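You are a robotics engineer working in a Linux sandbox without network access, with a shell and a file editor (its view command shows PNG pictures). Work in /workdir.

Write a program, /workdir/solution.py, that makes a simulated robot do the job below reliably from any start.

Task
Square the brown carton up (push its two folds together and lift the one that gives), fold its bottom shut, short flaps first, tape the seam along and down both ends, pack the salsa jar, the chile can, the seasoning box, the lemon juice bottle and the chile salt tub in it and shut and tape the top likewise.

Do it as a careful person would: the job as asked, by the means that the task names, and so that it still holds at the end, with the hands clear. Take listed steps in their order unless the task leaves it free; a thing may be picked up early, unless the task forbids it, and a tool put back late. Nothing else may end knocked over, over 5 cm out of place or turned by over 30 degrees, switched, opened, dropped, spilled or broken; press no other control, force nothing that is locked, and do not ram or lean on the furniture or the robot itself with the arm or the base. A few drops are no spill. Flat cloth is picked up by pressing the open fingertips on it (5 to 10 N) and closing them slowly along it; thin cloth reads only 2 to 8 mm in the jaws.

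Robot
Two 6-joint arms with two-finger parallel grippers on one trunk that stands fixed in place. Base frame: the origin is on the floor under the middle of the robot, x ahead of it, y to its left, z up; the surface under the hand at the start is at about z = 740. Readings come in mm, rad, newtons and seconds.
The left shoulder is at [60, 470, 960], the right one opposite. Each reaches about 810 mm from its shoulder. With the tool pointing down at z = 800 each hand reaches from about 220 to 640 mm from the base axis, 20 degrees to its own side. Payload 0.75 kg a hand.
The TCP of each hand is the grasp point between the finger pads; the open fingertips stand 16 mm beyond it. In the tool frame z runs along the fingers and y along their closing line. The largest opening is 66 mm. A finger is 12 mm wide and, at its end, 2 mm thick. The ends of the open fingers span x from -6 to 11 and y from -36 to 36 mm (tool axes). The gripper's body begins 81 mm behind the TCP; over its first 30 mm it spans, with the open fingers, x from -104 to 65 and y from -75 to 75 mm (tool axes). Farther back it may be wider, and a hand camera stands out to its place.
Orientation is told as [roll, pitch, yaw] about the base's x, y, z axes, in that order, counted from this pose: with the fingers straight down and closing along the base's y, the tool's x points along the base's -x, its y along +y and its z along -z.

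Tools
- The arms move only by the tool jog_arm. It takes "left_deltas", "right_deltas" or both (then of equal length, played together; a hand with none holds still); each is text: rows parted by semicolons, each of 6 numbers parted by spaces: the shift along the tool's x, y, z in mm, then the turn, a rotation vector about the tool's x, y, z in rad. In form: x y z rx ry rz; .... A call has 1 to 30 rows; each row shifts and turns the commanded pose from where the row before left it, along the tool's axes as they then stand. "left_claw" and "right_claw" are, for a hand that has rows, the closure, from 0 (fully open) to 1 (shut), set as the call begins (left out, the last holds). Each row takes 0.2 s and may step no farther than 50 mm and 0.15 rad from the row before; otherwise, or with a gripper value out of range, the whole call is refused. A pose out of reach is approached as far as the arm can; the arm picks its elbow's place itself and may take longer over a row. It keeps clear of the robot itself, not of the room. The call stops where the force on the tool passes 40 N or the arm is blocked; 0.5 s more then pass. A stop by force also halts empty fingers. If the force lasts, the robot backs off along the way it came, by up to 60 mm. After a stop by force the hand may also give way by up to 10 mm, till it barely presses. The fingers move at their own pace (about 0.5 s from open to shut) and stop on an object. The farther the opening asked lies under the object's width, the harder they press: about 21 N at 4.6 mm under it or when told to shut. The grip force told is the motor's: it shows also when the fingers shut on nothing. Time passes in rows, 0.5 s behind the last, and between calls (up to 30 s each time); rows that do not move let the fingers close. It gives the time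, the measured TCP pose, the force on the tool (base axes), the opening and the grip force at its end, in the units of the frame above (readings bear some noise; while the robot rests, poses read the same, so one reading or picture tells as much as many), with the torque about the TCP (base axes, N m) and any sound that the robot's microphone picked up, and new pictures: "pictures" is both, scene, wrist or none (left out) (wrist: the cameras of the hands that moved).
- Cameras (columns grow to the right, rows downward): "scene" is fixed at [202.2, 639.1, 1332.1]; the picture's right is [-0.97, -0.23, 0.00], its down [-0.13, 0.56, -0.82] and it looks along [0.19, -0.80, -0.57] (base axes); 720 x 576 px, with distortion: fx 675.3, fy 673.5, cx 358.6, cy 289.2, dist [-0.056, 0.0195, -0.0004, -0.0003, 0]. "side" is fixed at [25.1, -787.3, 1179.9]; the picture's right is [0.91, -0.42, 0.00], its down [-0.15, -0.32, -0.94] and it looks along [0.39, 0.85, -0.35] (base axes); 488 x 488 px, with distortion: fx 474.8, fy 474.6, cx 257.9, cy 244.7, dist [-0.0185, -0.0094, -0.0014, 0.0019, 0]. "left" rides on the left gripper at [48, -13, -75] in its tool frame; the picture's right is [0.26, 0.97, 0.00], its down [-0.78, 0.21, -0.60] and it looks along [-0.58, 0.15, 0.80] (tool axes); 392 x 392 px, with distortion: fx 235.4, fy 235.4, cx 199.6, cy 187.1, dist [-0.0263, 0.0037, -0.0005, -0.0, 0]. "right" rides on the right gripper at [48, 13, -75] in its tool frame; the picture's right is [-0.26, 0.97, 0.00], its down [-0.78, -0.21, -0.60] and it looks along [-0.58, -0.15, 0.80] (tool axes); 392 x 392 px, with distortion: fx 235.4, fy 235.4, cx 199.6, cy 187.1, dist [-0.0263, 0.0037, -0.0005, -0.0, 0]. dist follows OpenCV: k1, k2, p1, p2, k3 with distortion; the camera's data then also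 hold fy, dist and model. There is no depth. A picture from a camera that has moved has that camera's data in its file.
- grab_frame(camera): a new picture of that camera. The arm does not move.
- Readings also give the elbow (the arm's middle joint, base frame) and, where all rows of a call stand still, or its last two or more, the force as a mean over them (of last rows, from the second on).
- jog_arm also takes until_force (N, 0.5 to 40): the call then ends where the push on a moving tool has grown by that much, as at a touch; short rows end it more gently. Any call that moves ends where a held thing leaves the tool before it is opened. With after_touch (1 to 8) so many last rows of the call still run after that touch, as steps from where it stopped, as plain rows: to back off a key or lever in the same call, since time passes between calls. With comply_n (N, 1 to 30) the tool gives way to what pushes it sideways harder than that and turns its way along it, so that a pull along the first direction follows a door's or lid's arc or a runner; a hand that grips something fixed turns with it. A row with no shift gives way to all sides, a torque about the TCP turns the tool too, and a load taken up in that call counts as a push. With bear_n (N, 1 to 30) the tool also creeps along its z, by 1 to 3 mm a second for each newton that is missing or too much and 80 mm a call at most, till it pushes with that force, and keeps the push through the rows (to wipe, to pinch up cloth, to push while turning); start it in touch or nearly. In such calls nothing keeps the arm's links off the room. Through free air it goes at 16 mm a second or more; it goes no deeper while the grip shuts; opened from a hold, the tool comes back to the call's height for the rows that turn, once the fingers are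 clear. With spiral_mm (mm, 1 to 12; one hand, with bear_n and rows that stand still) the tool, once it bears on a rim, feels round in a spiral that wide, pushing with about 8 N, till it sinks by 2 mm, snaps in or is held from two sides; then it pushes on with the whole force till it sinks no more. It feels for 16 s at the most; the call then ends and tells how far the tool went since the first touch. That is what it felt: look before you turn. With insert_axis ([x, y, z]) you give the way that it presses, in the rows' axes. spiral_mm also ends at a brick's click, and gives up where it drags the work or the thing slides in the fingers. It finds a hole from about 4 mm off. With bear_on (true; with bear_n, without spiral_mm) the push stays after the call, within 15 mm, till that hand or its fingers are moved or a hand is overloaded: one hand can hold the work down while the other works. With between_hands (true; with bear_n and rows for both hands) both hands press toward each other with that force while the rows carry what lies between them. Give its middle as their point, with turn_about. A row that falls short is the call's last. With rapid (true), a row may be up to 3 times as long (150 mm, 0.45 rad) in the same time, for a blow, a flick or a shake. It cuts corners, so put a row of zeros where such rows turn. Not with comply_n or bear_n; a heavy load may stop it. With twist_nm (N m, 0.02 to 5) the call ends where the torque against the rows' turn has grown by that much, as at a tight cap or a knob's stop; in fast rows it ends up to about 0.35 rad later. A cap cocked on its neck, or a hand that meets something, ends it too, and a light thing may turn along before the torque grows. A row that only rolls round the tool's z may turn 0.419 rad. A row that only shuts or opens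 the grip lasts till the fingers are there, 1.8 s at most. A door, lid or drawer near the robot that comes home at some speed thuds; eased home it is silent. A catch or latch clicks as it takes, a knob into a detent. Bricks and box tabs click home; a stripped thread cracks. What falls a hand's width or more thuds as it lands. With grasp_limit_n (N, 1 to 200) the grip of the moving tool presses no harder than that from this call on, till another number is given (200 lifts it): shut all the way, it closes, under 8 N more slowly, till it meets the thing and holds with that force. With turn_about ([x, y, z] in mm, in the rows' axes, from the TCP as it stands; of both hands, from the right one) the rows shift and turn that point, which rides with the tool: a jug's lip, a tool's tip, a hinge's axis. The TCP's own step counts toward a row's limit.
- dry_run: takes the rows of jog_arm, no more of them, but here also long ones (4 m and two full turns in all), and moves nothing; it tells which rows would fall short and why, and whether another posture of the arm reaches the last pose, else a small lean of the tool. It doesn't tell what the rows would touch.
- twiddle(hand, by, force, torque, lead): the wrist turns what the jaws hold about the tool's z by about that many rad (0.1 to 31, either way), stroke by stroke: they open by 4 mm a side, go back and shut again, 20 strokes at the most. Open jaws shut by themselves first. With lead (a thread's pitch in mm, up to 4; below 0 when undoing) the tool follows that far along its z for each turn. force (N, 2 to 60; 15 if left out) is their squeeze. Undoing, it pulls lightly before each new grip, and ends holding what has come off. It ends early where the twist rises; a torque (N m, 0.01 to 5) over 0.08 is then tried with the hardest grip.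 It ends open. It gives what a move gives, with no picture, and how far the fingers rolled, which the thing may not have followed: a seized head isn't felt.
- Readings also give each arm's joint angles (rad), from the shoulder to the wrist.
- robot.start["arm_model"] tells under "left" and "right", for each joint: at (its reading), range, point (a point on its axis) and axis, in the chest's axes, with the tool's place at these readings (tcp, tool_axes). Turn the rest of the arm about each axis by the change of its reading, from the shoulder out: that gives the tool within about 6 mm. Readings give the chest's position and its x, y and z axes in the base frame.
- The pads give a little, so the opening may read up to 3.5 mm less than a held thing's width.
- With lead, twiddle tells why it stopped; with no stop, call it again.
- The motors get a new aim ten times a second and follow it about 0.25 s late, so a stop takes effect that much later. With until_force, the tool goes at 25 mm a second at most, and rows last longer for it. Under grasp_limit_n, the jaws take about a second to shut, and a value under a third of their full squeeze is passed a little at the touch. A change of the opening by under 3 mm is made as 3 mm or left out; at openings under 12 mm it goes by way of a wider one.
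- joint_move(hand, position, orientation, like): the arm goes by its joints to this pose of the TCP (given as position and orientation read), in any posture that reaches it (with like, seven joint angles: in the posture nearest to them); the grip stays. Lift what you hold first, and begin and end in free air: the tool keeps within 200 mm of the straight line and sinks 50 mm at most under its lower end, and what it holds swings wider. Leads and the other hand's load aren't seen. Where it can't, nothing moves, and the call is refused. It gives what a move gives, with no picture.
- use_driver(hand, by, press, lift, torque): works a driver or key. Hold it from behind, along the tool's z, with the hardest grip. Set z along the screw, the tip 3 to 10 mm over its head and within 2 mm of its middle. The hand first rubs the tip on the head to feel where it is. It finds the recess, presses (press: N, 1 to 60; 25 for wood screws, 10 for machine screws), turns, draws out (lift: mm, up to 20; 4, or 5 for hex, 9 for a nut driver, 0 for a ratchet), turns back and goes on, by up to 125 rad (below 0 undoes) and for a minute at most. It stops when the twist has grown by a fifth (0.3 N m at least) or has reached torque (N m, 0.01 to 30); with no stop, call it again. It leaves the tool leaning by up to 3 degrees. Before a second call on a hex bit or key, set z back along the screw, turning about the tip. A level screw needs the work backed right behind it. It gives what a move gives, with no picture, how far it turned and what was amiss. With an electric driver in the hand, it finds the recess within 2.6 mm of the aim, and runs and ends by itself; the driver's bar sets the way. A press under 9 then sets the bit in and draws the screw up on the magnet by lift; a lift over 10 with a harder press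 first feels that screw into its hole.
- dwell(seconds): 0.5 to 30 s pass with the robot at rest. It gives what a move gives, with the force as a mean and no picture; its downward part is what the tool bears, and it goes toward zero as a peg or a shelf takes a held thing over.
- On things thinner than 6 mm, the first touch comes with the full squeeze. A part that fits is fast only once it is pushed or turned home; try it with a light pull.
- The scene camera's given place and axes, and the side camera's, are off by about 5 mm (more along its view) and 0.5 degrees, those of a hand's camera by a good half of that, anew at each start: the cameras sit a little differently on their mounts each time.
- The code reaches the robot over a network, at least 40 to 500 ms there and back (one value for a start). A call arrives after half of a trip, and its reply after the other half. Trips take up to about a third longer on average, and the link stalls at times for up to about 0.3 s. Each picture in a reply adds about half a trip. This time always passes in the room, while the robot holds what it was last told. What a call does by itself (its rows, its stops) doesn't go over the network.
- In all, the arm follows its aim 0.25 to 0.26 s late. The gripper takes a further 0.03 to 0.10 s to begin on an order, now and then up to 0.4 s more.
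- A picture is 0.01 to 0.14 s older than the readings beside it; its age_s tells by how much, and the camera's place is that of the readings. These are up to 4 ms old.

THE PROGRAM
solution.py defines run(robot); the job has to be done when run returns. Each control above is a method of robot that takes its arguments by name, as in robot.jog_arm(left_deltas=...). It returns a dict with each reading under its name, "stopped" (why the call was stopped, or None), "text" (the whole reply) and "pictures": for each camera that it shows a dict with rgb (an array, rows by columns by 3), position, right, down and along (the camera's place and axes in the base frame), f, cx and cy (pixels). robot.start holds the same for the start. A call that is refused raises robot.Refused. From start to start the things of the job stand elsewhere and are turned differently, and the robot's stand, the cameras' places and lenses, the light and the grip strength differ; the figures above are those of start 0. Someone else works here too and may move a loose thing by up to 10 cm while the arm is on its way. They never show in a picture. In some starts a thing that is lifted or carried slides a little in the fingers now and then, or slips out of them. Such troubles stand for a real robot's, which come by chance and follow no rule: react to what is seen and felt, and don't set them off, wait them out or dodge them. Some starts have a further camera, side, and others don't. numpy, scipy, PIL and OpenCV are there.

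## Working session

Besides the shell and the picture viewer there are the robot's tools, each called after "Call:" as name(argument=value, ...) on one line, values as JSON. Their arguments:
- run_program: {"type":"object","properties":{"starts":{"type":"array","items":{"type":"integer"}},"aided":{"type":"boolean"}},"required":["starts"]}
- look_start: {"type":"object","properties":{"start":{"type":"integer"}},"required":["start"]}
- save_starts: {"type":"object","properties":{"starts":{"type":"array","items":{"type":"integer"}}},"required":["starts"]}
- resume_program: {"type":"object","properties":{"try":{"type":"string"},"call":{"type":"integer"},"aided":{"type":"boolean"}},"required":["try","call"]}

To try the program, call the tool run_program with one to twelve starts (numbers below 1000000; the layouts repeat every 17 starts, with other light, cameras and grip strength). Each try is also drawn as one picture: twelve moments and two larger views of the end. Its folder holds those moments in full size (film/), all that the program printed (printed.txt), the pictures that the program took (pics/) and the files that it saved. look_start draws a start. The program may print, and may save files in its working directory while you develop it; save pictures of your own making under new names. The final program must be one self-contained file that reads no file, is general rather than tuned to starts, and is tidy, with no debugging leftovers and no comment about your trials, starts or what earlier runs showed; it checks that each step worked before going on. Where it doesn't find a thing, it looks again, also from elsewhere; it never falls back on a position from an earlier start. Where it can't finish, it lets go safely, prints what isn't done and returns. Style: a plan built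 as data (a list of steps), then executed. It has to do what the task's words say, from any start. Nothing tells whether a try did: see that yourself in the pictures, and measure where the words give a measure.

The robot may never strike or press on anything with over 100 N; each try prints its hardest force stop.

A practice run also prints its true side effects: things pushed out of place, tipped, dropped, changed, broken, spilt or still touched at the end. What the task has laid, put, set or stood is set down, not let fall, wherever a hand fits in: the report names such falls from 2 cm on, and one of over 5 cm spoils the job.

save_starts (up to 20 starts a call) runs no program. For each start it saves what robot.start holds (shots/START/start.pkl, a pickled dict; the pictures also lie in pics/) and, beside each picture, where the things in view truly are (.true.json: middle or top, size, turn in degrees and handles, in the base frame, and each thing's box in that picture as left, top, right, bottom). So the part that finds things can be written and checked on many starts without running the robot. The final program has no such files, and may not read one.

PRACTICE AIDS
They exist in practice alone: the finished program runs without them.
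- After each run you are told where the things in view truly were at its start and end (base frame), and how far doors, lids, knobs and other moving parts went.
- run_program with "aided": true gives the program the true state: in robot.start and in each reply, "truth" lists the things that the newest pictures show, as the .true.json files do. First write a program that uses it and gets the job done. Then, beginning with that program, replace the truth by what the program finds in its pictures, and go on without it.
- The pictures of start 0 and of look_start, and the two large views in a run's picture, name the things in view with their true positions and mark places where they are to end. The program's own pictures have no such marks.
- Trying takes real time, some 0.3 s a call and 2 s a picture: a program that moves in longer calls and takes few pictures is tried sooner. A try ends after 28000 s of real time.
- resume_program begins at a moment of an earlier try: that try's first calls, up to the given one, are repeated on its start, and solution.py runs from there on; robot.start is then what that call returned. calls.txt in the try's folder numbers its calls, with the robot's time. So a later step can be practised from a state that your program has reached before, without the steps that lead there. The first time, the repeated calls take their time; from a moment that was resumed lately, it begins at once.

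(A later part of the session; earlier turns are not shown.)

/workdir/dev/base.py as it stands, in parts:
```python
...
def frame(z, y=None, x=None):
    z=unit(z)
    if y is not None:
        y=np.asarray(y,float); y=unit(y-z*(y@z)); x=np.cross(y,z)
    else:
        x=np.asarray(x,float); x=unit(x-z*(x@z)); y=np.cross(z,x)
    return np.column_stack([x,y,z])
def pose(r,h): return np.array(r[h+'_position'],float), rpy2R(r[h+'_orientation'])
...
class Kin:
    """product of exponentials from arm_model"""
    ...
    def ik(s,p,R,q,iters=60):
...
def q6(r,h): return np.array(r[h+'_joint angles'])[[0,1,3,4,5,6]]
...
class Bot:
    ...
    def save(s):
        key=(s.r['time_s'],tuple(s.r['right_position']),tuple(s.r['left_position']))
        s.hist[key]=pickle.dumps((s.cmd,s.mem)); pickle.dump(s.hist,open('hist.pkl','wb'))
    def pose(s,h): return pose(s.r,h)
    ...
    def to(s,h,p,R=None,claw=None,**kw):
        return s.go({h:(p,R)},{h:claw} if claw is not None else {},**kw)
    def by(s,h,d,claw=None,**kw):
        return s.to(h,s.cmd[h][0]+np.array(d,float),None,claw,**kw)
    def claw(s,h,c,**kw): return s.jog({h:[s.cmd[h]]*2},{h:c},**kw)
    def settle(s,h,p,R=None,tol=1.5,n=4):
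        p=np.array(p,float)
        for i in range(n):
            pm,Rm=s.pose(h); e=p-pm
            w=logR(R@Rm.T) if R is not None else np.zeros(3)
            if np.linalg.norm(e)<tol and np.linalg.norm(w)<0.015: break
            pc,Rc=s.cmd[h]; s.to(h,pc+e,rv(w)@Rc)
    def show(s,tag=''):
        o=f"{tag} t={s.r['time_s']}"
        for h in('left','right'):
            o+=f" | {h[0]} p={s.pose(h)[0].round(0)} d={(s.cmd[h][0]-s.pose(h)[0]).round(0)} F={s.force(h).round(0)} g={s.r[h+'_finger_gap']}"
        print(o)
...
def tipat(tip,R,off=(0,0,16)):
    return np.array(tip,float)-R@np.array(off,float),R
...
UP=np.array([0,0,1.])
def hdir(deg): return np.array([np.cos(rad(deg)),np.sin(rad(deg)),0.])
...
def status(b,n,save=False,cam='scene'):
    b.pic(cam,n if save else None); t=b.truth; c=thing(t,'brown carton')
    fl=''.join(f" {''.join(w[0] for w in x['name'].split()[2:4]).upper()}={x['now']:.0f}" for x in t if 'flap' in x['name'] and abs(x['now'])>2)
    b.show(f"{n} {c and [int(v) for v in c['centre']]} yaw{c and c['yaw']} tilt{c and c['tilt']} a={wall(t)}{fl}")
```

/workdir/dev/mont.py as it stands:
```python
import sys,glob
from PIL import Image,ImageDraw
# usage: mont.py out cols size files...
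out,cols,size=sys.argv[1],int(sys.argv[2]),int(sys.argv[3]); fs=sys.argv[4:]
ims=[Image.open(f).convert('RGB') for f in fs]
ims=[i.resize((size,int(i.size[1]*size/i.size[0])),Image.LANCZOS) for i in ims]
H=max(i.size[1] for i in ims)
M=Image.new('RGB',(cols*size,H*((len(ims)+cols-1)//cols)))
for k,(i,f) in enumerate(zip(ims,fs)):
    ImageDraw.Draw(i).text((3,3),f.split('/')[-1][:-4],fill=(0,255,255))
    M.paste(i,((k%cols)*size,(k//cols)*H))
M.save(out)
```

```bash
cd /workdir
cat > dev/geo.py <<'EOF'
from base import *
def boxpts(lo,hi,d=8):
    g=[np.linspace(a,b,max(2,int(np.ceil((b-a)/d))+1)) for a,b in zip(lo,hi)]
    P=np.stack(np.meshgrid(*g,indexing='ij'),-1).reshape(-1,3)
    return P[((P<=np.array(lo)+1e-6)|(P>=np.array(hi)-1e-6)).any(1)]
def hand_points(gap,side):
    """tool frame; returns dict part->points"""
    F=[]
    for t in np.arange(0,86,6.):
        w=min(6+22*t/58,28); yi=gap/2+min(t,60)*0.1; yo=gap/2+2+min(t,60)*0.42
        for s in(-1,1):
            for x in np.linspace(-w,w,3):
                F+= [(x,s*yi,16-t),(x,s*yo,16-t)]
    cy=-13 if side=='left' else 13
    return dict(finger=np.array(F),rail=boxpts((-22,-75,-92),(22,75,-69)),cam=boxpts((44,cy-10,-89),(65,cy+10,-66)),
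        mount=boxpts((-112,-33,-129),(-22,33,-89)),body=boxpts((-35,-32,-230),(35,32,-92),14))
GROC={'salsa jar':(28,76),'chile can':(27,60),'lemon juice bottle':(21,84),'chile salt tub':(21.5,82),'seasoning box':(42,78)}
def sd_cyl(P,c,r,top): 
    a=np.hypot(P[:,0]-c[0],P[:,1]-c[1])-r; z=P[:,2]-top
    return np.where((a>0)&(z>0),np.hypot(a,z),np.maximum(a,z))
def sd_box(P,c,yaw,sx,sy,top):
    u=hdir(yaw); v=np.cross(UP,u); d=P-np.r_[c[:2],0]
    q=np.stack([abs(d@u)-sx/2,abs(d@v)-sy/2,P[:,2]-top],1)
    return np.linalg.norm(np.maximum(q,0),axis=1)+np.minimum(q.max(1),0)
def obstacles(T,skip=()):
    O={'table':lambda P:P[:,2]-740,'platform':lambda P:sd_box(P,np.array([-135,0]),0,600,1200,833)}
    for n,t in T.items():
        if n in skip: continue
        if n=='seasoning box': O[n]=lambda P,t=t:sd_box(P,np.array(t['centre']),t['yaw'],76,34,818)
        elif n in GROC: O[n]=lambda P,t=t,n=n:sd_cyl(P,t['centre'],GROC[n][0],740+GROC[n][1])
        elif n=='red tape gun':
            c=np.array(t['centre']); u=hdir(t['yaw']); v=np.cross(UP,u)
            O['roll']=lambda P,c=c,u=u,v=v:sd_cyl(P,c+36*u+8.5*v,54,798)
            O['handle']=lambda P,c=c,u=u,v=v,t=t:sd_box(P,c-89*u-17*v,t['yaw'],128,20,784)
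            O['nose']=lambda P,c=c,u=u,v=v,t=t:sd_box(P,c+115*u-35*v,t['yaw'],80,60,795)
    return O
def clearance(h,p,R,gap,O,thr=6):
    out=[]
    for part,P in hand_points(gap,h).items():
        W=p+P@R.T
        for n,f in O.items():
            if part=='finger' and n=='table': continue
            d=f(W).min()
            if d<thr: out.append((n,part,round(float(d))))
    return out
class Dev(Bot):
    def __init__(s,robot):
        super().__init__(robot); s.mem.setdefault('T',{}); s.mem.setdefault('skip',[]); s.note(s.r.get('truth'))
        st=robot.start
        if 'arm_model' in st: s.mem['kin']={h:Kin(st['arm_model'][h],np.array(st['chest position'])) for h in('left','right')}
        s.kin=s.mem.get('kin')
    def note(s,truth):
        for t in truth or []: s.mem['T'][t['name']]=t
    def pic(s,cam,name=None):
        p=super().pic(cam,name); s.note(s.truth); return p
    def T(s,n): return s.mem['T'].get(n)
    def jog(s,paths,claw={},**kw):
        O=obstacles(s.mem['T'],s.mem['skip'])
        for h,pl in paths.items():
            gap=66*(1-claw[h]) if h in claw else s.r[h+'_finger_gap']; worst={}
            for p,R in pl[::-2]:
                for n,part,d in clearance(h,p,R,gap,O,0): worst[n,part]=min(d,worst.get((n,part),9))
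            if worst: print('  COLL',h,worst)
            if s.kin:
                q=q6(s.r,h)
                for p,R in pl: q,e=s.kin[h].ik(p,R,q,15)
                if e>3: print('  IK',h,round(e),q)
        return super().jog(paths,claw,**kw)
EOF
cat > solution.py <<'EOF'
import sys; sys.path.insert(0,'/workdir/dev')
from geo import *
def run(robot):
    b=Dev(robot)
    st=lambda n,s=True: status(b,n,s)
    D=frame(-UP,x=(-1,0,0))
    # jar out of the way
    b.to('left',(417,287,870),D); b.settle('left',(417,287,845),D,tol=2)
    b.by('left',(0,0,-45),step=12); b.show('down'); b.claw('left',1); b.show('grip')
    b.by('left',(0,0,25),step=12); b.by('left',(95,50,0)); b.by('left',(0,0,-25),step=8); b.claw('left',0); b.by('left',(0,0,80)); st('jar'); print(b.T('salsa jar')['centre'])
    # drag carton
    b.to('left',(315,70,860),D); b.settle('left',(315,70,785),D); b.by('left',(0,0,-26),step=6); st('press')
    b.by('left',(-15,25,0),step=6); st('drag'); b.by('left',(0,0,80)); st('up')
EOF
```

```text
(no output)
```

Call:
run_program(starts=[7], aided=true)

```text
start 7: the program ran to its end; ended at 29 s after 21 calls; force stops 0; side effects: none; picture: runs/017_start7/film.png
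truly, at the start (base frame, mm): brown carton middle [315.0, 75.0, 742.0], turned -90.0 degrees; salsa jar middle [417.0, 287.0, 778.0], turned 28.0 degrees; brown carton inside top [268.0, 75.0, 813.0], turned -90.0 degrees; chile can middle [499.0, 32.0, 770.0], turned 83.0 degrees; seasoning box middle [526.0, 219.0, 779.0], turned 67.0 degrees; lemon juice bottle middle [474.0, -83.0, 782.0], turned -48.0 degrees; chile salt tub middle [490.0, -160.0, 781.0], turned -90.0 degrees; brown carton back wall middle [315.0, -65.0, 751.0], turned to 178.0 degrees (shut 90.0, open 0.0); brown carton back top flap middle [404.0, -65.0, 751.0], turned to 0.0 degrees (shut 90.0, open 0.0); brown carton back bottom flap middle [226.0, -65.0, 751.0], turned to 0.0 degrees (shut 90.0, open 0.0); red tape gun middle [356.0, -283.0, 769.0], turned 5.0 degrees; brown carton front top flap middle [404.0, 75.0, 742.0], turned to 0.0 degrees (shut 90.0, open 0.0); brown carton left wall middle [315.0, 110.0, 748.0], turned to 2.0 degrees (shut 90.0, open 0.0); brown carton left top flap middle [400.0, 110.0, 748.0], turned to 0.0 degrees (shut 90.0, open 0.0); brown carton front bottom flap middle [226.0, 75.0, 742.0], turned to 0.0 degrees (shut 90.0, open 0.0); brown carton left bottom flap middle [230.0, 110.0, 748.0], turned to 0.0 degrees (shut 90.0, open 0.0)
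truly, at the end (base frame, mm): brown carton middle [305.0, 91.0, 742.0], turned -89.0 degrees; salsa jar middle [510.0, 338.0, 778.0], turned 28.0 degrees; brown carton inside top [258.0, 90.0, 813.0], turned -89.0 degrees; chile can middle [499.0, 32.0, 770.0], turned 83.0 degrees; seasoning box middle [526.0, 219.0, 779.0], turned 67.0 degrees; lemon juice bottle middle [474.0, -83.0, 782.0], turned -48.0 degrees; chile salt tub middle [490.0, -160.0, 781.0], turned -90.0 degrees; brown carton left wall middle [305.0, 126.0, 748.0], turned to 2.0 degrees (shut 90.0, open 0.0); brown carton left bottom flap middle [220.0, 125.0, 748.0], turned to 0.0 degrees (shut 90.0, open 0.0); brown carton front bottom flap middle [216.0, 90.0, 742.0], turned to 0.0 degrees (shut 90.0, open 0.0); brown carton left top flap middle [389.0, 127.0, 748.0], turned to 0.0 degrees (shut 90.0, open 0.0); brown carton front top flap middle [394.0, 92.0, 742.0], turned to 0.0 degrees (shut 90.0, open 0.0); brown carton back wall middle [307.0, -49.0, 751.0], turned to 178.0 degrees (shut 90.0, open 0.0); brown carton back bottom flap middle [218.0, -50.0, 751.0], turned to 0.0 degrees (shut 90.0, open 0.0); brown carton back top flap middle [396.0, -48.0, 751.0], turned to 0.0 degrees (shut 90.0, open 0.0); red tape gun middle [356.0, -283.0, 769.0], turned 5.0 degrees
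truly, parts that move: brown carton back wall turns from 90 (shut) to 0 (open) degrees: 178 at the start, 178 to 178 on the way, 178 at the end; brown carton back top flap turns from 90 (shut) to 0 (open) degrees: 0 at the start, 0 to 0 on the way, 0 at the end; brown carton back bottom flap turns from 90 (shut) to 0 (open) degrees: 0 at the start, 0 to 0 on the way, 0 at the end; brown carton front top flap turns from 90 (shut) to 0 (open) degrees: 0 at the start, 0 to 0 on the way, 0 at the end; brown carton left wall turns from 90 (shut) to 0 (open) degrees: 2 at the start, 2 to 2 on the way, 2 at the end; brown carton left top flap turns from 90 (shut) to 0 (open) degrees: 0 at the start, 0 to 0 on the way, 0 at the end; brown carton front bottom flap turns from 90 (shut) to 0 (open) degrees: 0 at the start, 0 to 0 on the way, 0 at the end; brown carton left bottom flap turns from 90 (shut) to 0 (open) degrees: 0 at the start, 0 to 0 on the way, 0 at the end
down t=4.8 | l p=[416. 286. 802.] d=[-3.  4. -6.] F=[ 1. -1.  5.] g=65.9 | r p=[343. -75. 975.] d=[-0. -0.  0.] F=[2. 3. 0.] g=65.9
  COLL left {('salsa jar', 'finger'): -26}
grip t=6.3 | l p=[415. 286. 801.] d=[-3.  4. -5.] F=[-0.  0.  4.] g=54.9 | r p=[343. -75. 975.] d=[-0. -0.  0.] F=[1. 2. 1.] g=65.9
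  COLL left {('salsa jar', 'finger'): -4}
  COLL left {('salsa jar', 'finger'): -5}
jar [315, 75, 742] yaw-90.0 tilt0 a=2.0 t=13.8 | l p=[505. 338. 866.] d=[ 3.  2. 10.] F=[ 2. -1. -6.] g=65.9 | r p=[343. -75. 975.] d=[-0. -0.  0.] F=[0. 1. 0.] g=65.9
[510.0, 338.0, 778.0]
press [316, 74, 742] yaw-90.0 tilt0 a=2.0 t=23.9 | l p=[318.  68. 766.] d=[-1.  2. -9.] F=[-4.  7. 13.] g=65.4 | r p=[343. -75. 975.] d=[-0. -0. -0.] F=[ 0.  1. -0.] g=65.9
drag [306, 89, 742] yaw-89.0 tilt0 a=2.0 t=26.6 | l p=[308.  84. 766.] d=[-6. 10. -8.] F=[  7. -12.   5.] g=65.9 | r p=[343. -75. 975.] d=[-0. -0. -0.] F=[1. 0. 0.] g=65.9
up [305, 91, 742] yaw-89.0 tilt0 a=2.0 t=28.8 | l p=[301.  96. 824.] d=[ 1. -2. 13.] F=[ 0. -0. -7.] g=65.9 | r p=[343. -75. 975.] d=[-0. -0. -0.] F=[0. 0. 0.] g=65.9
```

```bash
cd /workdir; ls runs | tail -3; tail -3 runs/017_start7/calls.txt; cat > solution.py <<'EOF'
import sys; sys.path.insert(0,'/workdir/dev')
from geo import *
def run(robot):
    b=Dev(robot)
    st=lambda n,s=True: status(b,n,s)
    def fr():
        c=b.T('brown carton'); C=np.array(c['centre']); C[2]=740; u=hdir(c['yaw']); return C,u,np.cross(UP,u)
    st('s'); C,u,v=fr(); oR=(2,-33,16)
    def RR(lean): return frame(-u*np.sin(rad(lean))-UP*np.cos(rad(lean)),x=-v)
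    RL=frame(-v*np.sin(rad(25))+0.2*u-UP*np.cos(rad(25)),x=-u)
    tip=C+120*v-20*u+4*UP; CR=C+105*u; off=30*v
    b.go({'left':tipat(tip+120*UP,RL),'right':tipat(CR+off+155*u+70*UP,RR(20),oR)},{'left':1})
    b.go({'left':tipat(tip+15*UP,RL),'right':tipat(CR+off+155*u+15*UP,RR(20),oR)},step=15)
    b.settle('left',*tipat(tip+10*UP,RL),tol=1)
    b.by('left',(0,0,-20),step=5); p,R=b.pose('left'); print('tip',p+16*R[:,2]-tip)
    b.to('right',*tipat(CR+off+153*u-2*UP,RR(25),oR),step=5); st('a0')
    b.to('right',*tipat(CR+off+130*u+2*UP,RR(25),oR),step=4); st('a1')
    def arc(a,r=128): return tipat(CR+off+4*UP+r*(u*np.cos(rad(a))+UP*np.sin(rad(a))),RR(min(25+a,60)),oR)
    for k,a in enumerate([8,18,28,38]):
        b.to('right',*arc(a),step=5); st(f'b{k}')
    for k,a in enumerate([25,12]):
        b.to('right',*arc(a),step=8); st(f'c{k}')
    b.by('left',(10,0,40),step=10); st('c2')
    b.by('left',(0,0,80)); C,u,v=fr(); CR=C+105*u; LF=C-105*u; off=0*v
    RL=frame(u*np.sin(rad(30))-UP*np.cos(rad(30)),x=-u)
    b.to('left',*tipat(LF-14*u+100*UP,RL),claw=0)
    b.to('left',*tipat(LF-14*u+12*UP,RL),step=20)
    b.to('left',*tipat(LF-4*u-2*UP,RL),step=5); st('d')
    b.to('right',*arc(12,120),step=8); st('e')
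    for k,a in enumerate([25,45,65,85]):
        b.to('right',*arc(a,122),step=8); st(f'f{k}')
    for k,a in enumerate([70,50,30]):
        b.to('right',*arc(a),step=8); st(f'g{k}')
EOF
```

```text
015_start7
016_start7
017_start7
19 27.0 s grab_frame
20 28.8 s jog_arm
21 29.1 s grab_frame
```

Call:
resume_program(try="017_start7", call=20, aided=true)

```text
start 7: the program ran to its end; ended at 96 s after 47 calls; force stops 0; side effects: kit carton left is still touched; picture: runs/018_start7/film.png
truly, at the start (base frame, mm): brown carton middle [315.0, 75.0, 742.0], turned -90.0 degrees; salsa jar middle [417.0, 287.0, 778.0], turned 28.0 degrees; brown carton inside top [268.0, 75.0, 813.0], turned -90.0 degrees; chile can middle [499.0, 32.0, 770.0], turned 83.0 degrees; seasoning box middle [526.0, 219.0, 779.0], turned 67.0 degrees; lemon juice bottle middle [474.0, -83.0, 782.0], turned -48.0 degrees; chile salt tub middle [490.0, -160.0, 781.0], turned -90.0 degrees; brown carton back wall middle [315.0, -65.0, 751.0], turned to 178.0 degrees (shut 90.0, open 0.0); brown carton back top flap middle [404.0, -65.0, 751.0], turned to 0.0 degrees (shut 90.0, open 0.0); brown carton back bottom flap middle [226.0, -65.0, 751.0], turned to 0.0 degrees (shut 90.0, open 0.0); red tape gun middle [356.0, -283.0, 769.0], turned 5.0 degrees; brown carton front top flap middle [404.0, 75.0, 742.0], turned to 0.0 degrees (shut 90.0, open 0.0); brown carton left wall middle [315.0, 110.0, 748.0], turned to 2.0 degrees (shut 90.0, open 0.0); brown carton left top flap middle [400.0, 110.0, 748.0], turned to 0.0 degrees (shut 90.0, open 0.0); brown carton front bottom flap middle [226.0, 75.0, 742.0], turned to 0.0 degrees (shut 90.0, open 0.0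); brown carton left bottom flap middle [230.0, 110.0, 748.0], turned to 0.0 degrees (shut 90.0, open 0.0)
truly, at the end (base frame, mm): brown carton middle [298.0, 128.0, 742.0], turned -88.0 degrees; salsa jar middle [510.0, 338.0, 778.0], turned 28.0 degrees; brown carton inside top [251.0, 127.0, 813.0], turned -88.0 degrees; chile can middle [499.0, 32.0, 770.0], turned 83.0 degrees; seasoning box middle [526.0, 219.0, 779.0], turned 67.0 degrees; lemon juice bottle middle [474.0, -83.0, 782.0], turned -48.0 degrees; chile salt tub middle [490.0, -160.0, 781.0], turned -90.0 degrees; brown carton left wall middle [297.0, 163.0, 748.0], turned to 2.0 degrees (shut 90.0, open 0.0); brown carton left top flap middle [381.0, 166.0, 748.0], turned to 0.3 degrees (shut 90.0, open 0.0); brown carton back wall middle [303.0, -12.0, 751.0], turned to 178.0 degrees (shut 90.0, open 0.0); brown carton left bottom flap middle [212.0, 160.0, 748.0], turned to 0.0 degrees (shut 90.0, open 0.0); brown carton front top flap middle [387.0, 131.0, 742.0], turned to 0.1 degrees (shut 90.0, open 0.0); brown carton back bottom flap middle [214.0, -15.0, 750.0], turned to 0.1 degrees (shut 90.0, open 0.0); brown carton front bottom flap middle [209.0, 125.0, 742.0], turned to 0.2 degrees (shut 90.0, open 0.0); brown carton back top flap middle [391.0, -8.0, 750.0], turned to 0.2 degrees (shut 90.0, open 0.0); red tape gun middle [356.0, -283.0, 769.0], turned 5.0 degrees
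truly, parts that move: brown carton back wall turns from 90 (shut) to 0 (open) degrees: 178 at the start, 176.3 to 178 on the way, 178 at the end; brown carton back top flap turns from 90 (shut) to 0 (open) degrees: 0 at the start, 0 to 0.2 on the way, 0.2 at the end; brown carton back bottom flap turns from 90 (shut) to 0 (open) degrees: 0 at the start, 0 to 0.1 on the way, 0.1 at the end; brown carton front top flap turns from 90 (shut) to 0 (open) degrees: 0 at the start, -0.6 to 0.1 on the way, 0.1 at the end; brown carton left wall turns from 90 (shut) to 0 (open) degrees: 2 at the start, 2 to 3.7 on the way, 2 at the end; brown carton left top flap turns from 90 (shut) to 0 (open) degrees: 0 at the start, 0 to 0.9 on the way, 0.3 at the end; brown carton front bottom flap turns from 90 (shut) to 0 (open) degrees: 0 at the start, 0 to 0.2 on the way, 0.2 at the end; brown carton left bottom flap turns from 90 (shut) to 0 (open) degrees: 0 at the start, 0 to 0.3 on the way, 0 at the end
-10.  -4. -15.] F=[-3.  7. 16.] g=0.0 | r p=[ 344. -132.  806.] d=[-4. 11. 12.] F=[  8.  -3. -10.] g=65.9
b2 [300, 122, 758] yaw-89.0 tilt9 a=3.7 t=54.3 | l p=[431. 114. 751.] d=[-3.  2. -6.] F=[ 0. -0.  3.] g=0.0 | r p=[ 341. -118.  834.] d=[-0. -1.  6.] F=[ 8.  5. -7.] g=65.9
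b3 [299, 131, 765] yaw-89.0 tilt13 a=3.7 t=57.0 | l p=[430. 114. 751.] d=[-2.  3. -6.] F=[-1. -1.  4.] g=0.0 | r p=[ 339. -110.  856.] d=[ 1. -1.  4.] F=[ 7.  5. -5.] g=65.9
c0 [299, 129, 742] yaw-88.0 tilt0 a=2.0 t=59.5 | l p=[430. 114. 750.] d=[-2.  3. -5.] F=[-1.  1.  4.] g=0.0 | r p=[ 340. -122.  832.] d=[1. 2. 2.] F=[-2. -2. -3.] g=65.9
c1 [299, 129, 742] yaw-88.0 tilt0 a=2.0 t=62.0 | l p=[430. 114. 750.] d=[-2.  3. -5.] F=[1. 0. 5.] g=0.0 | r p=[ 340. -121.  807.] d=[ 1. -1. -4.] F=[-7. -5.  4.] g=65.9
c2 [297, 129, 742] yaw-88.0 tilt0 a=2.0 t=64.7 | l p=[434. 118. 770.] d=[ 4. -2. 15.] F=[ 2. -1. -8.] g=0.0 | r p=[ 340. -121.  807.] d=[ 0. -1. -4.] F=[-6. -5.  4.] g=65.9
d [297, 129, 742] yaw-88.0 tilt0 a=2.0 t=72.7 | l p=[294. 245. 756.] d=[-1.  1. -4.] F=[-4.  4.  6.] g=65.7 | r p=[ 341. -120.  807.] d=[-0. -2. -4.] F=[-4. -2.  2.] g=65.9
e [297, 129, 742] yaw-88.0 tilt0 a=2.0 t=76.0 | l p=[294. 245. 756.] d=[-1.  1. -4.] F=[-2.  3.  5.] g=65.7 | r p=[307. -77. 806.] d=[-1.  1. -4.] F=[-3. -5.  5.] g=65.9
f0 [297, 129, 742] yaw-88.0 tilt0 a=2.0 t=78.7 | l p=[295. 245. 756.] d=[-2.  1. -4.] F=[-2.  2.  6.] g=65.7 | r p=[306. -77. 826.] d=[-0. -0.  5.] F=[ 6.  8. -8.] g=65.9
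f1 [298, 129, 742] yaw-88.0 tilt0 a=2.0 t=81.3 | l p=[295. 245. 756.] d=[-2.  1. -4.] F=[-2.  2.  5.] g=65.7 | r p=[305. -58. 861.] d=[ 0. -1.  5.] F=[ 7.  8. -8.] g=65.9
f2 [298, 129, 742] yaw-88.0 tilt0 a=2.0 t=84.2 | l p=[295. 245. 756.] d=[-2.  1. -4.] F=[-2.  2.  4.] g=65.7 | r p=[304. -28. 882.] d=[1. 3. 9.] F=[ 1. -1. -8.] g=65.9
f3 [298, 129, 742] yaw-88.0 tilt0 a=2.0 t=87.0 | l p=[295. 245. 756.] d=[-2.  1. -4.] F=[-2.  2.  4.] g=65.7 | r p=[302.  14. 906.] d=[ 1.  2. -4.] F=[-5. -8.  2.] g=65.9
g0 [298, 128, 742] yaw-88.0 tilt0 a=2.0 t=89.8 | l p=[295. 245. 756.] d=[-2.  1. -4.] F=[-2.  2.  4.] g=65.7 | r p=[303. -15. 895.] d=[ 1. -2.  6.] F=[ 8.  9. -6.] g=65.9
g1 [298, 128, 742] yaw-88.0 tilt0 a=2.0 t=92.6 | l p=[295. 244. 756.] d=[-2.  1. -4.] F=[-2.  2.  4.] g=65.7 | r p=[306. -53. 875.] d=[-0. -2.  4.] F=[ 7.  8. -7.] g=65.9
g2 [298, 128, 742] yaw-88.0 tilt0 a=2.0 t=95.4 | l p=[295. 244. 756.] d=[-2.  1. -4.] F=[-2.  1.  4.] g=65.7 | r p=[307. -76. 853.] d=[-1. -5. -9.] F=[1. 1. 4.] g=65.9
```

```bash
cd /workdir; head -8 runs/018_start7/printed.txt; cat runs/018_start7/calls.txt | sed -n 20,40p | tr '\n' ';'
```

```text
s [305, 91, 742] yaw-89.0 tilt0 a=2.0 t=28.8 | l p=[301.  96. 824.] d=[ 1. -2. 13.] F=[ 1. -1. -6.] g=65.9 | r p=[343. -75. 975.] d=[-0. -0. -0.] F=[0. 0. 0.] g=65.9
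tip [-1.46 -0.98  0.46]
  COLL right {('roll', 'finger'): -1, ('roll', 'rail'): -1}
a0 [306, 89, 742] yaw-89.0 tilt0 a=2.0 t=43.1 | l p=[430. 115. 759.] d=[ -2.   2. -14.] F=[-12.  11.  17.] g=0.0 | r p=[ 343. -139.  773.] d=[-2. -4. -6.] F=[2. 2. 4.] g=65.9
a1 [306, 89, 742] yaw-89.0 tilt0 a=2.0 t=46.1 | l p=[430. 115. 759.] d=[ -2.   2. -14.] F=[-10.   9.  16.] g=0.0 | r p=[ 343. -129.  772.] d=[-2.  9. -1.] F=[-11. -14.   9.] g=65.9
b0 [310, 96, 752] yaw-91.0 tilt5 a=2.0 t=48.9 | l p=[435. 119. 759.] d=[ -7.  -2. -14.] F=[-8.  8. 18.] g=0.0 | r p=[ 343. -131.  781.] d=[-3. 10. 12.] F=[  6.   0. -10.] g=65.9
b1 [319, 101, 789] yaw-92.0 tilt23 a=2.0 t=51.6 | l p=[439. 121. 760.] d=[-10.  -4. -15.] F=[-3.  7. 16.] g=0.0 | r p=[ 344. -132.  806.] d=[-4. 11. 12.] F=[  8.  -3. -10.] g=65.9
b2 [300, 122, 758] yaw-89.0 tilt9 a=3.7 t=54.3 | l p=[431. 114. 751.] d=[-3.  2. -6.] F=[ 0. -0.  3.] g=0.0 | r p=[ 341. -118.  834.] d=[-0. -1.  6.] F=[ 8.  5. -7.] g=65.9
20 28.8 s jog_arm;21 29.1 s grab_frame;22 33.2 s jog_arm;23 35.5 s jog_arm;24 36.6 s jog_arm;25 37.7 s jog_arm;26 38.7 s jog_arm;27 39.8 s jog_arm;28 41.5 s jog_arm;29 43.1 s jog_arm;30 43.5 s grab_frame;31 46.1 s jog_arm;32 46.5 s grab_frame;33 48.9 s jog_arm;34 49.2 s grab_frame;35 51.6 s jog_arm;36 52.0 s grab_frame;37 54.3 s jog_arm;38 54.7 s grab_frame;39 57.0 s jog_arm;40 57.3 s grab_frame;
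```

```bash
cd /workdir; python3 - <<'EOF'
s=open('solution.py').read()
s=s.replace("""    b.settle('left',*tipat(tip+10*UP,RL),tol=1)
    b.by('left',(0,0,-20),step=5); p,R=b.pose('left'); print('tip',p+16*R[:,2]-tip)
""","""    for d in (0,3,6):
        b.to('left',*tipat(tip+d*v+16*UP,RL))
        b.settle('left',*tipat(tip+d*v+11*UP,RL),tol=1)
        b.by('left',(0,0,-20),step=5); p,R=b.pose('left'); e=p+16*R[:,2]-tip; print('tip',e)
        if e[2]<-3: break
""")
open('solution.py','w').write(s)
EOF
```

```text
(no output)
```

Call:
resume_program(try="017_start7", call=20, aided=true)

```text
start 7: the program ran to its end; ended at 96 s after 48 calls; force stops 0; side effects: kit carton left is still touched; picture: runs/019_start7/film.png
truly, at the start (base frame, mm): brown carton middle [315.0, 75.0, 742.0], turned -90.0 degrees; salsa jar middle [417.0, 287.0, 778.0], turned 28.0 degrees; brown carton inside top [268.0, 75.0, 813.0], turned -90.0 degrees; chile can middle [499.0, 32.0, 770.0], turned 83.0 degrees; seasoning box middle [526.0, 219.0, 779.0], turned 67.0 degrees; lemon juice bottle middle [474.0, -83.0, 782.0], turned -48.0 degrees; chile salt tub middle [490.0, -160.0, 781.0], turned -90.0 degrees; brown carton back wall middle [315.0, -65.0, 751.0], turned to 178.0 degrees (shut 90.0, open 0.0); brown carton back top flap middle [404.0, -65.0, 751.0], turned to 0.0 degrees (shut 90.0, open 0.0); brown carton back bottom flap middle [226.0, -65.0, 751.0], turned to 0.0 degrees (shut 90.0, open 0.0); red tape gun middle [356.0, -283.0, 769.0], turned 5.0 degrees; brown carton front top flap middle [404.0, 75.0, 742.0], turned to 0.0 degrees (shut 90.0, open 0.0); brown carton left wall middle [315.0, 110.0, 748.0], turned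 to 2.0 degrees (shut 90.0, open 0.0); brown carton left top flap middle [400.0, 110.0, 748.0], turned to 0.0 degrees (shut 90.0, open 0.0); brown carton front bottom flap middle [226.0, 75.0, 742.0], turned to 0.0 degrees (shut 90.0, open 0.0); brown carton left bottom flap middle [230.0, 110.0, 748.0], turned to 0.0 degrees (shut 90.0, open 0.0)
truly, at the end (base frame, mm): brown carton middle [300.0, 114.0, 742.0], turned -89.0 degrees; salsa jar middle [510.0, 338.0, 778.0], turned 28.0 degrees; brown carton inside top [253.0, 114.0, 813.0], turned -89.0 degrees; chile can middle [499.0, 32.0, 770.0], turned 83.0 degrees; seasoning box middle [526.0, 219.0, 779.0], turned 67.0 degrees; lemon juice bottle middle [474.0, -83.0, 782.0], turned -48.0 degrees; chile salt tub middle [490.0, -160.0, 781.0], turned -90.0 degrees; brown carton left wall middle [300.0, 149.0, 748.0], turned to 2.1 degrees (shut 90.0, open 0.0); brown carton left top flap middle [385.0, 150.0, 748.0], turned to 0.3 degrees (shut 90.0, open 0.0); brown carton back wall middle [301.0, -26.0, 751.0], turned to 177.9 degrees (shut 90.0, open 0.0); brown carton left bottom flap middle [215.0, 149.0, 748.0], turned to -0.2 degrees (shut 90.0, open 0.0); brown carton front top flap middle [389.0, 115.0, 742.0], turned to -0.0 degrees (shut 90.0, open 0.0); brown carton back bottom flap middle [212.0, -26.0, 751.0], turned to -0.0 degrees (shut 90.0, open 0.0); brown carton back top flap middle [390.0, -25.0, 751.0], turned to 0.0 degrees (shut 90.0, open 0.0); brown carton front bottom flap middle [211.0, 113.0, 742.0], turned to 0.5 degrees (shut 90.0, open 0.0); red tape gun middle [356.0, -283.0, 769.0], turned 5.0 degrees
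truly, parts that move: brown carton back wall turns from 90 (shut) to 0 (open) degrees: 178 at the start, 163.4 to 178 on the way, 177.9 at the end; brown carton back top flap turns from 90 (shut) to 0 (open) degrees: 0 at the start, 0 to 0 on the way, 0 at the end; brown carton back bottom flap turns from 90 (shut) to 0 (open) degrees: 0 at the start, 0 to 0.1 on the way, -0 at the end; brown carton front top flap turns from 90 (shut) to 0 (open) degrees: 0 at the start, -0.8 to 0 on the way, -0 at the end; brown carton left wall turns from 90 (shut) to 0 (open) degrees: 2 at the start, 2 to 16.6 on the way, 2.1 at the end; brown carton left top flap turns from 90 (shut) to 0 (open) degrees: 0 at the start, 0 to 1.5 on the way, 0.3 at the end; brown carton front bottom flap turns from 90 (shut) to 0 (open) degrees: 0 at the start, 0 to 0.6 on the way, 0.5 at the end; brown carton left bottom flap turns from 90 (shut) to 0 (open) degrees: 0 at the start, -0.2 to 0 on the way, -0.2 at the end
d=[-6. -4. -6.] F=[-5.  7.  9.] g=0.0 | r p=[ 342. -125.  808.] d=[-1.  3. 10.] F=[ 9.  3. -9.] g=65.9
b2 [303, 112, 758] yaw-91.0 tilt9 a=7.5 t=54.7 | l p=[433. 116. 752.] d=[-3.  1. -4.] F=[-1.  2.  4.] g=0.0 | r p=[ 340. -118.  835.] d=[ 1. -1.  5.] F=[ 9.  7. -8.] g=65.9
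b3 [302, 120, 763] yaw-91.0 tilt12 a=7.5 t=57.4 | l p=[433. 116. 751.] d=[-2.  1. -4.] F=[-2.  3.  4.] g=0.0 | r p=[ 340. -111.  854.] d=[ 1. -0.  6.] F=[ 6.  4. -8.] g=65.9
c0 [302, 117, 755] yaw-91.0 tilt7 a=7.5 t=59.8 | l p=[433. 116. 751.] d=[-2.  1. -3.] F=[-2.  2.  4.] g=0.0 | r p=[ 339. -121.  831.] d=[2. 0. 2.] F=[-2. -2. -4.] g=65.9
c1 [301, 116, 742] yaw-90.0 tilt0 a=2.1 t=62.4 | l p=[433. 116. 750.] d=[-2.  1. -3.] F=[-2.  2.  5.] g=0.0 | r p=[ 341. -122.  806.] d=[ 0.  0. -3.] F=[-6. -6.  3.] g=65.9
c2 [299, 116, 742] yaw-89.0 tilt0 a=2.1 t=65.0 | l p=[435. 118. 773.] d=[ 6. -2. 14.] F=[ 1.  0. -6.] g=0.0 | r p=[ 341. -122.  806.] d=[-0. -0. -3.] F=[-5. -5.  2.] g=65.9
d [299, 116, 742] yaw-89.0 tilt0 a=2.1 t=72.7 | l p=[297. 232. 756.] d=[-0.  1. -4.] F=[-4.  5.  8.] g=65.7 | r p=[ 341. -120.  806.] d=[-1. -1. -3.] F=[-3. -3.  2.] g=65.9
e [299, 115, 742] yaw-89.0 tilt0 a=2.1 t=75.7 | l p=[298. 232. 756.] d=[-1.  1. -4.] F=[-5.  5.  9.] g=65.8 | r p=[306. -88. 802.] d=[-2. -1. -1.] F=[ 4.  4. -2.] g=65.9
f0 [299, 115, 742] yaw-89.0 tilt0 a=2.1 t=78.2 | l p=[298. 231. 756.] d=[-1.  2. -4.] F=[-4.  4.  8.] g=65.8 | r p=[303. -89. 826.] d=[ 1. -1.  5.] F=[ 7.  7. -8.] g=65.9
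f1 [300, 115, 742] yaw-89.0 tilt0 a=2.1 t=80.8 | l p=[298. 231. 756.] d=[-1.  2. -4.] F=[-3.  3.  8.] g=65.8 | r p=[304. -73. 861.] d=[-0.  0.  6.] F=[ 6.  5. -8.] g=65.9
f2 [300, 115, 742] yaw-89.0 tilt0 a=2.1 t=83.7 | l p=[298. 231. 756.] d=[-2.  2. -4.] F=[-3.  4.  8.] g=65.8 | r p=[302. -42. 883.] d=[2. 4. 8.] F=[ 1.  0. -8.] g=65.9
f3 [300, 115, 742] yaw-89.0 tilt0 a=2.1 t=86.4 | l p=[299. 231. 756.] d=[-2.  2. -4.] F=[-4.  4.  8.] g=65.8 | r p=[304.   2. 905.] d=[-1.  1. -3.] F=[-5. -8.  2.] g=65.9
g0 [300, 114, 742] yaw-89.0 tilt0 a=2.1 t=89.2 | l p=[299. 231. 756.] d=[-2.  2. -4.] F=[-3.  3.  8.] g=65.8 | r p=[304. -29. 896.] d=[-0. -1.  5.] F=[ 8.  8. -6.] g=65.9
g1 [300, 114, 742] yaw-89.0 tilt0 a=2.1 t=92.0 | l p=[299. 231. 756.] d=[-2.  2. -4.] F=[-3.  2.  7.] g=65.8 | r p=[304. -67. 876.] d=[ 0. -2.  3.] F=[ 7.  7. -6.] g=65.9
g2 [300, 114, 742] yaw-89.0 tilt0 a=2.1 t=94.9 | l p=[299. 231. 756.] d=[-2.  2. -4.] F=[-3.  2.  8.] g=65.8 | r p=[306. -90. 853.] d=[-1. -4. -9.] F=[0. 0. 3.] g=65.9
```

```bash
cd /workdir; head -9 runs/019_start7/printed.txt;  python3 - <<'EOF'
from PIL import Image
for n in ['a1','b0','b1','b2']:
    Image.open(f'runs/019_start7/{n}.png').crop((170,150,540,470)).save(f'pics/t_{n}.png')
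EOF
python3 dev/mont.py pics/m.png 2 600 pics/t_{a1,b0,b1,b2}.png
```

```text
s [305, 91, 742] yaw-89.0 tilt0 a=2.0 t=28.8 | l p=[301.  96. 824.] d=[ 1. -2. 13.] F=[ 1. -1. -6.] g=65.9 | r p=[343. -75. 975.] d=[-0. -0. -0.] F=[0. 0. 0.] g=65.9
tip [ 0.41 -1.07 -4.67]
  COLL right {('roll', 'finger'): -1, ('roll', 'rail'): -1}
a0 [305, 91, 742] yaw-89.0 tilt0 a=2.0 t=44.1 | l p=[432. 115. 754.] d=[-1.  1. -6.] F=[-9.  7.  9.] g=0.0 | r p=[ 343. -139.  773.] d=[-2. -4. -6.] F=[1. 1. 4.] g=65.9
a1 [306, 92, 742] yaw-89.0 tilt0 a=2.3 t=46.9 | l p=[433. 116. 754.] d=[-2.  0. -6.] F=[-6.  6.  8.] g=0.0 | r p=[ 342. -127.  773.] d=[-2.  6. -2.] F=[ -9. -11.   4.] g=65.9
b0 [309, 100, 742] yaw-91.0 tilt0 a=6.6 t=49.5 | l p=[437. 120. 753.] d=[-6. -4. -6.] F=[-6.  7. 10.] g=0.0 | r p=[ 341. -126.  784.] d=[-0.  5.  9.] F=[ 7.  3. -9.] g=65.9
b1 [309, 102, 746] yaw-92.0 tilt2 a=16.6 t=52.1 | l p=[437. 120. 753.] d=[-6. -4. -6.] F=[-5.  7.  9.] g=0.0 | r p=[ 342. -125.  808.] d=[-1.  3. 10.] F=[ 9.  3. -9.] g=65.9
b2 [303, 112, 758] yaw-91.0 tilt9 a=7.5 t=54.7 | l p=[433. 116. 752.] d=[-3.  1. -4.] F=[-1.  2.  4.] g=0.0 | r p=[ 340. -118.  835.] d=[ 1. -1.  5.] F=[ 9.  7. -8.] g=65.9
b3 [302, 120, 763] yaw-91.0 tilt12 a=7.5 t=57.4 | l p=[433. 116. 751.] d=[-2.  1. -4.] F=[-2.  3.  4.] g=0.0 | r p=[ 340. -111.  854.] d=[ 1. -0.  6.] F=[ 6.  4. -8.] g=65.9
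```

View /workdir/pics/m.png

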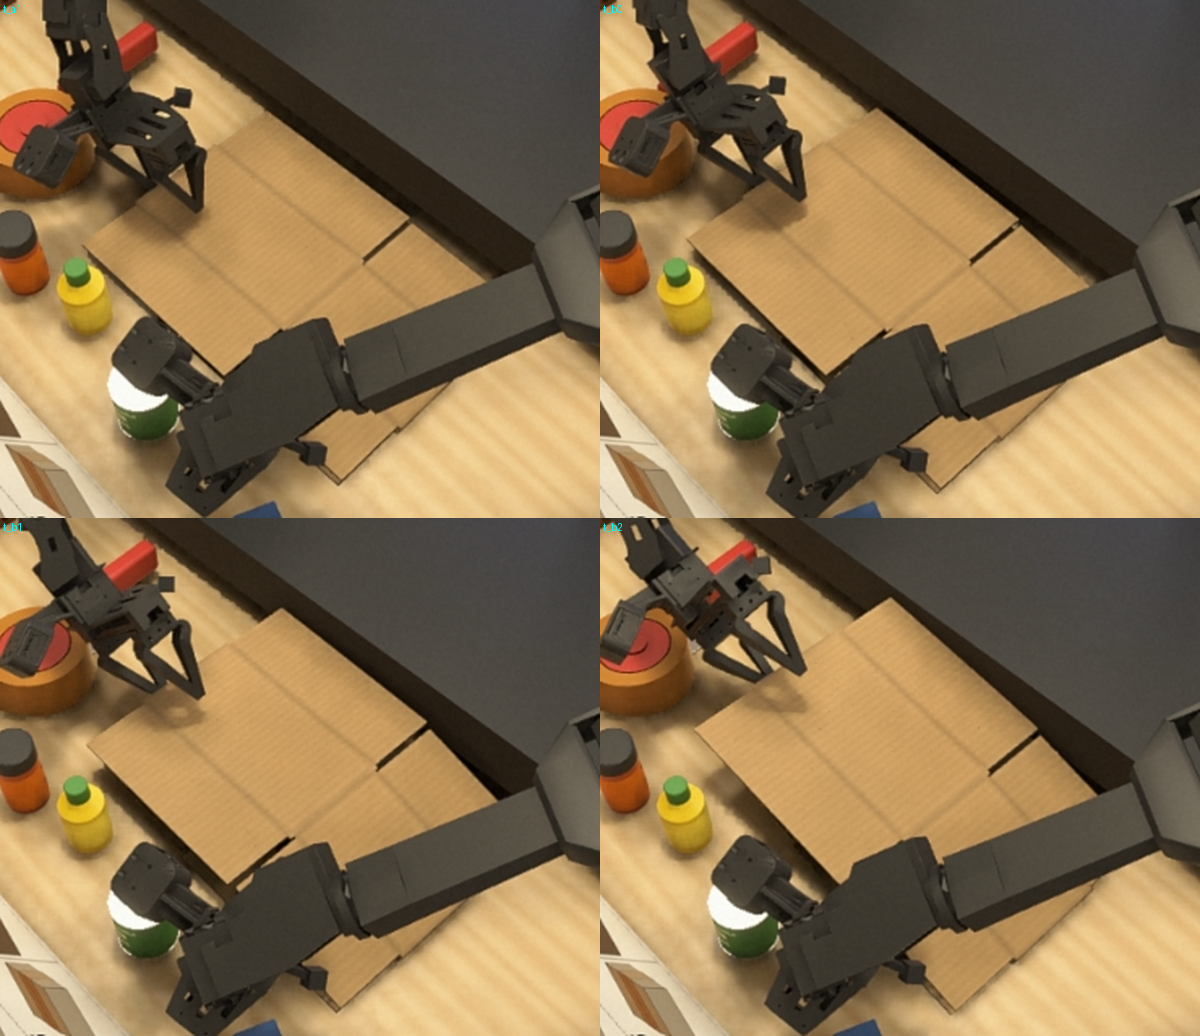

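```bash
cd /workdir; for r in 009 010 011 012; do echo == $r; sed -n '5,40p' runs/${r}_start7/solution.py | cut -c1-220; ls runs/${r}_start7/*.png | xargs -n1 basename | tr '\n' ' '; done; tail -12 runs/012_start7/printed.txt | cut -c1-200
```

```text
== 009
    def st(n,save=False):
        b.pic('scene',n if save else None); t=b.truth; c=thing(t,'brown carton'); w=thing(t,'brown carton left wall'); b.show(f"{n} {c['centre']} tilt{c['tilt']} a={w and w['now']}"); return w['now'] if w else 0
    def RR(lean): return frame((0,np.sin(rad(lean)),-np.cos(rad(lean))),x=(-1,0,0))
    for v,(ll,lr) in enumerate([(22,22),(35,35),(10,35),(35,10)]):
        b.pic('scene'); c=thing(b.truth,'brown carton')['centre']; x=c[0]-8; yl=c[1]+105; yr=yl-352
        RL=RR(-ll); Rr=RR(lr)
        b.go({'left':tipat((x,yl+15,790),RL),'right':tipat((x,yr-15,790),Rr)},{'left':1,'right':1})
        b.go({'left':tipat((x,yl+15,739),RL),'right':tipat((x,yr-15,739),Rr)},step=10); st(f'{v}a')
        b.go({'left':tipat((x,yl+2,740),RL),'right':tipat((x,yr-2,744),Rr)},step=5); st(f'{v}b',True)
        for k in range(5):
            b.go({'left':(b.cmd['left'][0]+[0,-3,0],None),'right':(b.cmd['right'][0]+[0,3,0],None)}); a=st(f'{v}c{k}')
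            if b.r['stopped'] or b.force('right')[1]<-24: break
        for k in range(3):
            b.by('right',(0,1,12),step=4); a=st(f'{v}d{k}',True)
        if a>4: return
        b.by('right',(0,-5,-25),step=4)
        b.go({'left':(b.cmd['left'][0]+[0,30,0],None),'right':(b.cmd['right'][0]+[0,-30,0],None)})
        b.go({'left':(b.cmd['left'][0]+[0,0,40],None),'right':(b.cmd['right'][0]+[0,0,40],None)})
0b.png 0d0.png 0d1.png 0d2.png 1b.png 1d0.png 1d1.png 1d2.png 2b.png 2d0.png 2d1.png 2d2.png 3b.png 3d0.png 3d1.png 3d2.png film.png == 010
    def st(n,save=False):
        b.pic('scene',n if save else None); t=b.truth; c=thing(t,'brown carton'); w=thing(t,'brown carton left wall'); b.show(f"{n} {c['centre']} tilt{c['tilt']} a={w and w['now']}"); return w['now'] if w else 0
    for k in range(7):
        b.go({'left':(b.cmd['left'][0]+[1.5,-4,0],rv([-0.01,0,0])@b.cmd['left'][1]),'right':(b.cmd['right'][0]+[1.5,4,1],rv([0.01,0,0])@b.cmd['right'][1])}); a=st(f'c{k}')
        if b.r['stopped'] or a>3: break
    for k in range(4):
        b.by('right',(0,1,10),step=4); a=st(f'd{k}',True)
d0.png d1.png d2.png d3.png film.png == 011
    def st(n,save=False):
        b.pic('scene',n if save else None); t=b.truth; c=thing(t,'brown carton'); w=thing(t,'brown carton left wall'); b.show(f"{n} {c['centre']} tilt{c['tilt']} a={w and w['now']}"); return w['now'] if w else 0
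    for k in range(9):
        b.go({'left':(b.cmd['left'][0]+[0,-2.5,1],rv([-0.01,0,0])@b.cmd['left'][1]),'right':(b.cmd['right'][0]+[0,2.5,0],rv([0.01,0,0])@b.cmd['right'][1])}); a=st(f'c{k}')
        if b.r['stopped'] or a>3: break
    for k in range(2):
        b.by('right',(0,1,10),step=4); a=st(f'd{k}',True)
d0.png d1.png film.png == 012
    tgt=np.array([330,-80,960.])
    b.go({'left':look('left',tgt+[0,0,0],tgt+np.array([0,260,0.])),'right':(tgt-[0,0,60],R0)})
    for k,(yaw,c) in enumerate([(0,0),(1.571,0),(1.571,1),(-1.571,1),(0,1)]):
        b.to('right',tgt-[0,0,60],rpy2R((0,0,yaw)),claw=c,turn=0.14); b.settle('right',tgt-[0,0,60],rpy2R((0,0,yaw))); b.pic('left',f'g{k}'); b.pic('side',f's{k}')
film.png g0.png g1.png g2.png g3.png g4.png s0.png s1.png s2.png s3.png s4.png 
```

```bash
cd /workdir; cat > solution.py <<'EOF'
import sys; sys.path.insert(0,'/workdir/dev')
from geo import *
def run(robot):
    b=Dev(robot)
    status(b,'s'); c=b.T('brown carton'); C=np.array(c['centre']); C[2]=740; u=hdir(c['yaw']); v=np.cross(UP,u)
    LF=C-105*u; RF=C+245*u
    def peek(h,tip,az,lean,name):
        d=hdir(az); R=frame(d*np.sin(rad(lean))-UP*np.cos(rad(lean)),x=-d)
        b.to(h,*tipat(tip+60*UP,R),claw=0); b.to(h,*tipat(tip,R),step=15); b.pic(h,name); b.by(h,(0,0,70))
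    peek('left',LF+75*v-5*u+22*UP,-100,25,'a')
    peek('left',LF+50*v-15*u+20*UP,-35,15,'b')
    peek('left',LF+122*v+30*u+22*UP,-90,10,'c')
    b.by('left',(0,60,100))
    peek('right',RF+50*v+5*u+25*UP,25,10,'d')
    peek('right',RF+100*v-5*u+30*UP,70,5,'e')
EOF
```

```text
(no output)
```

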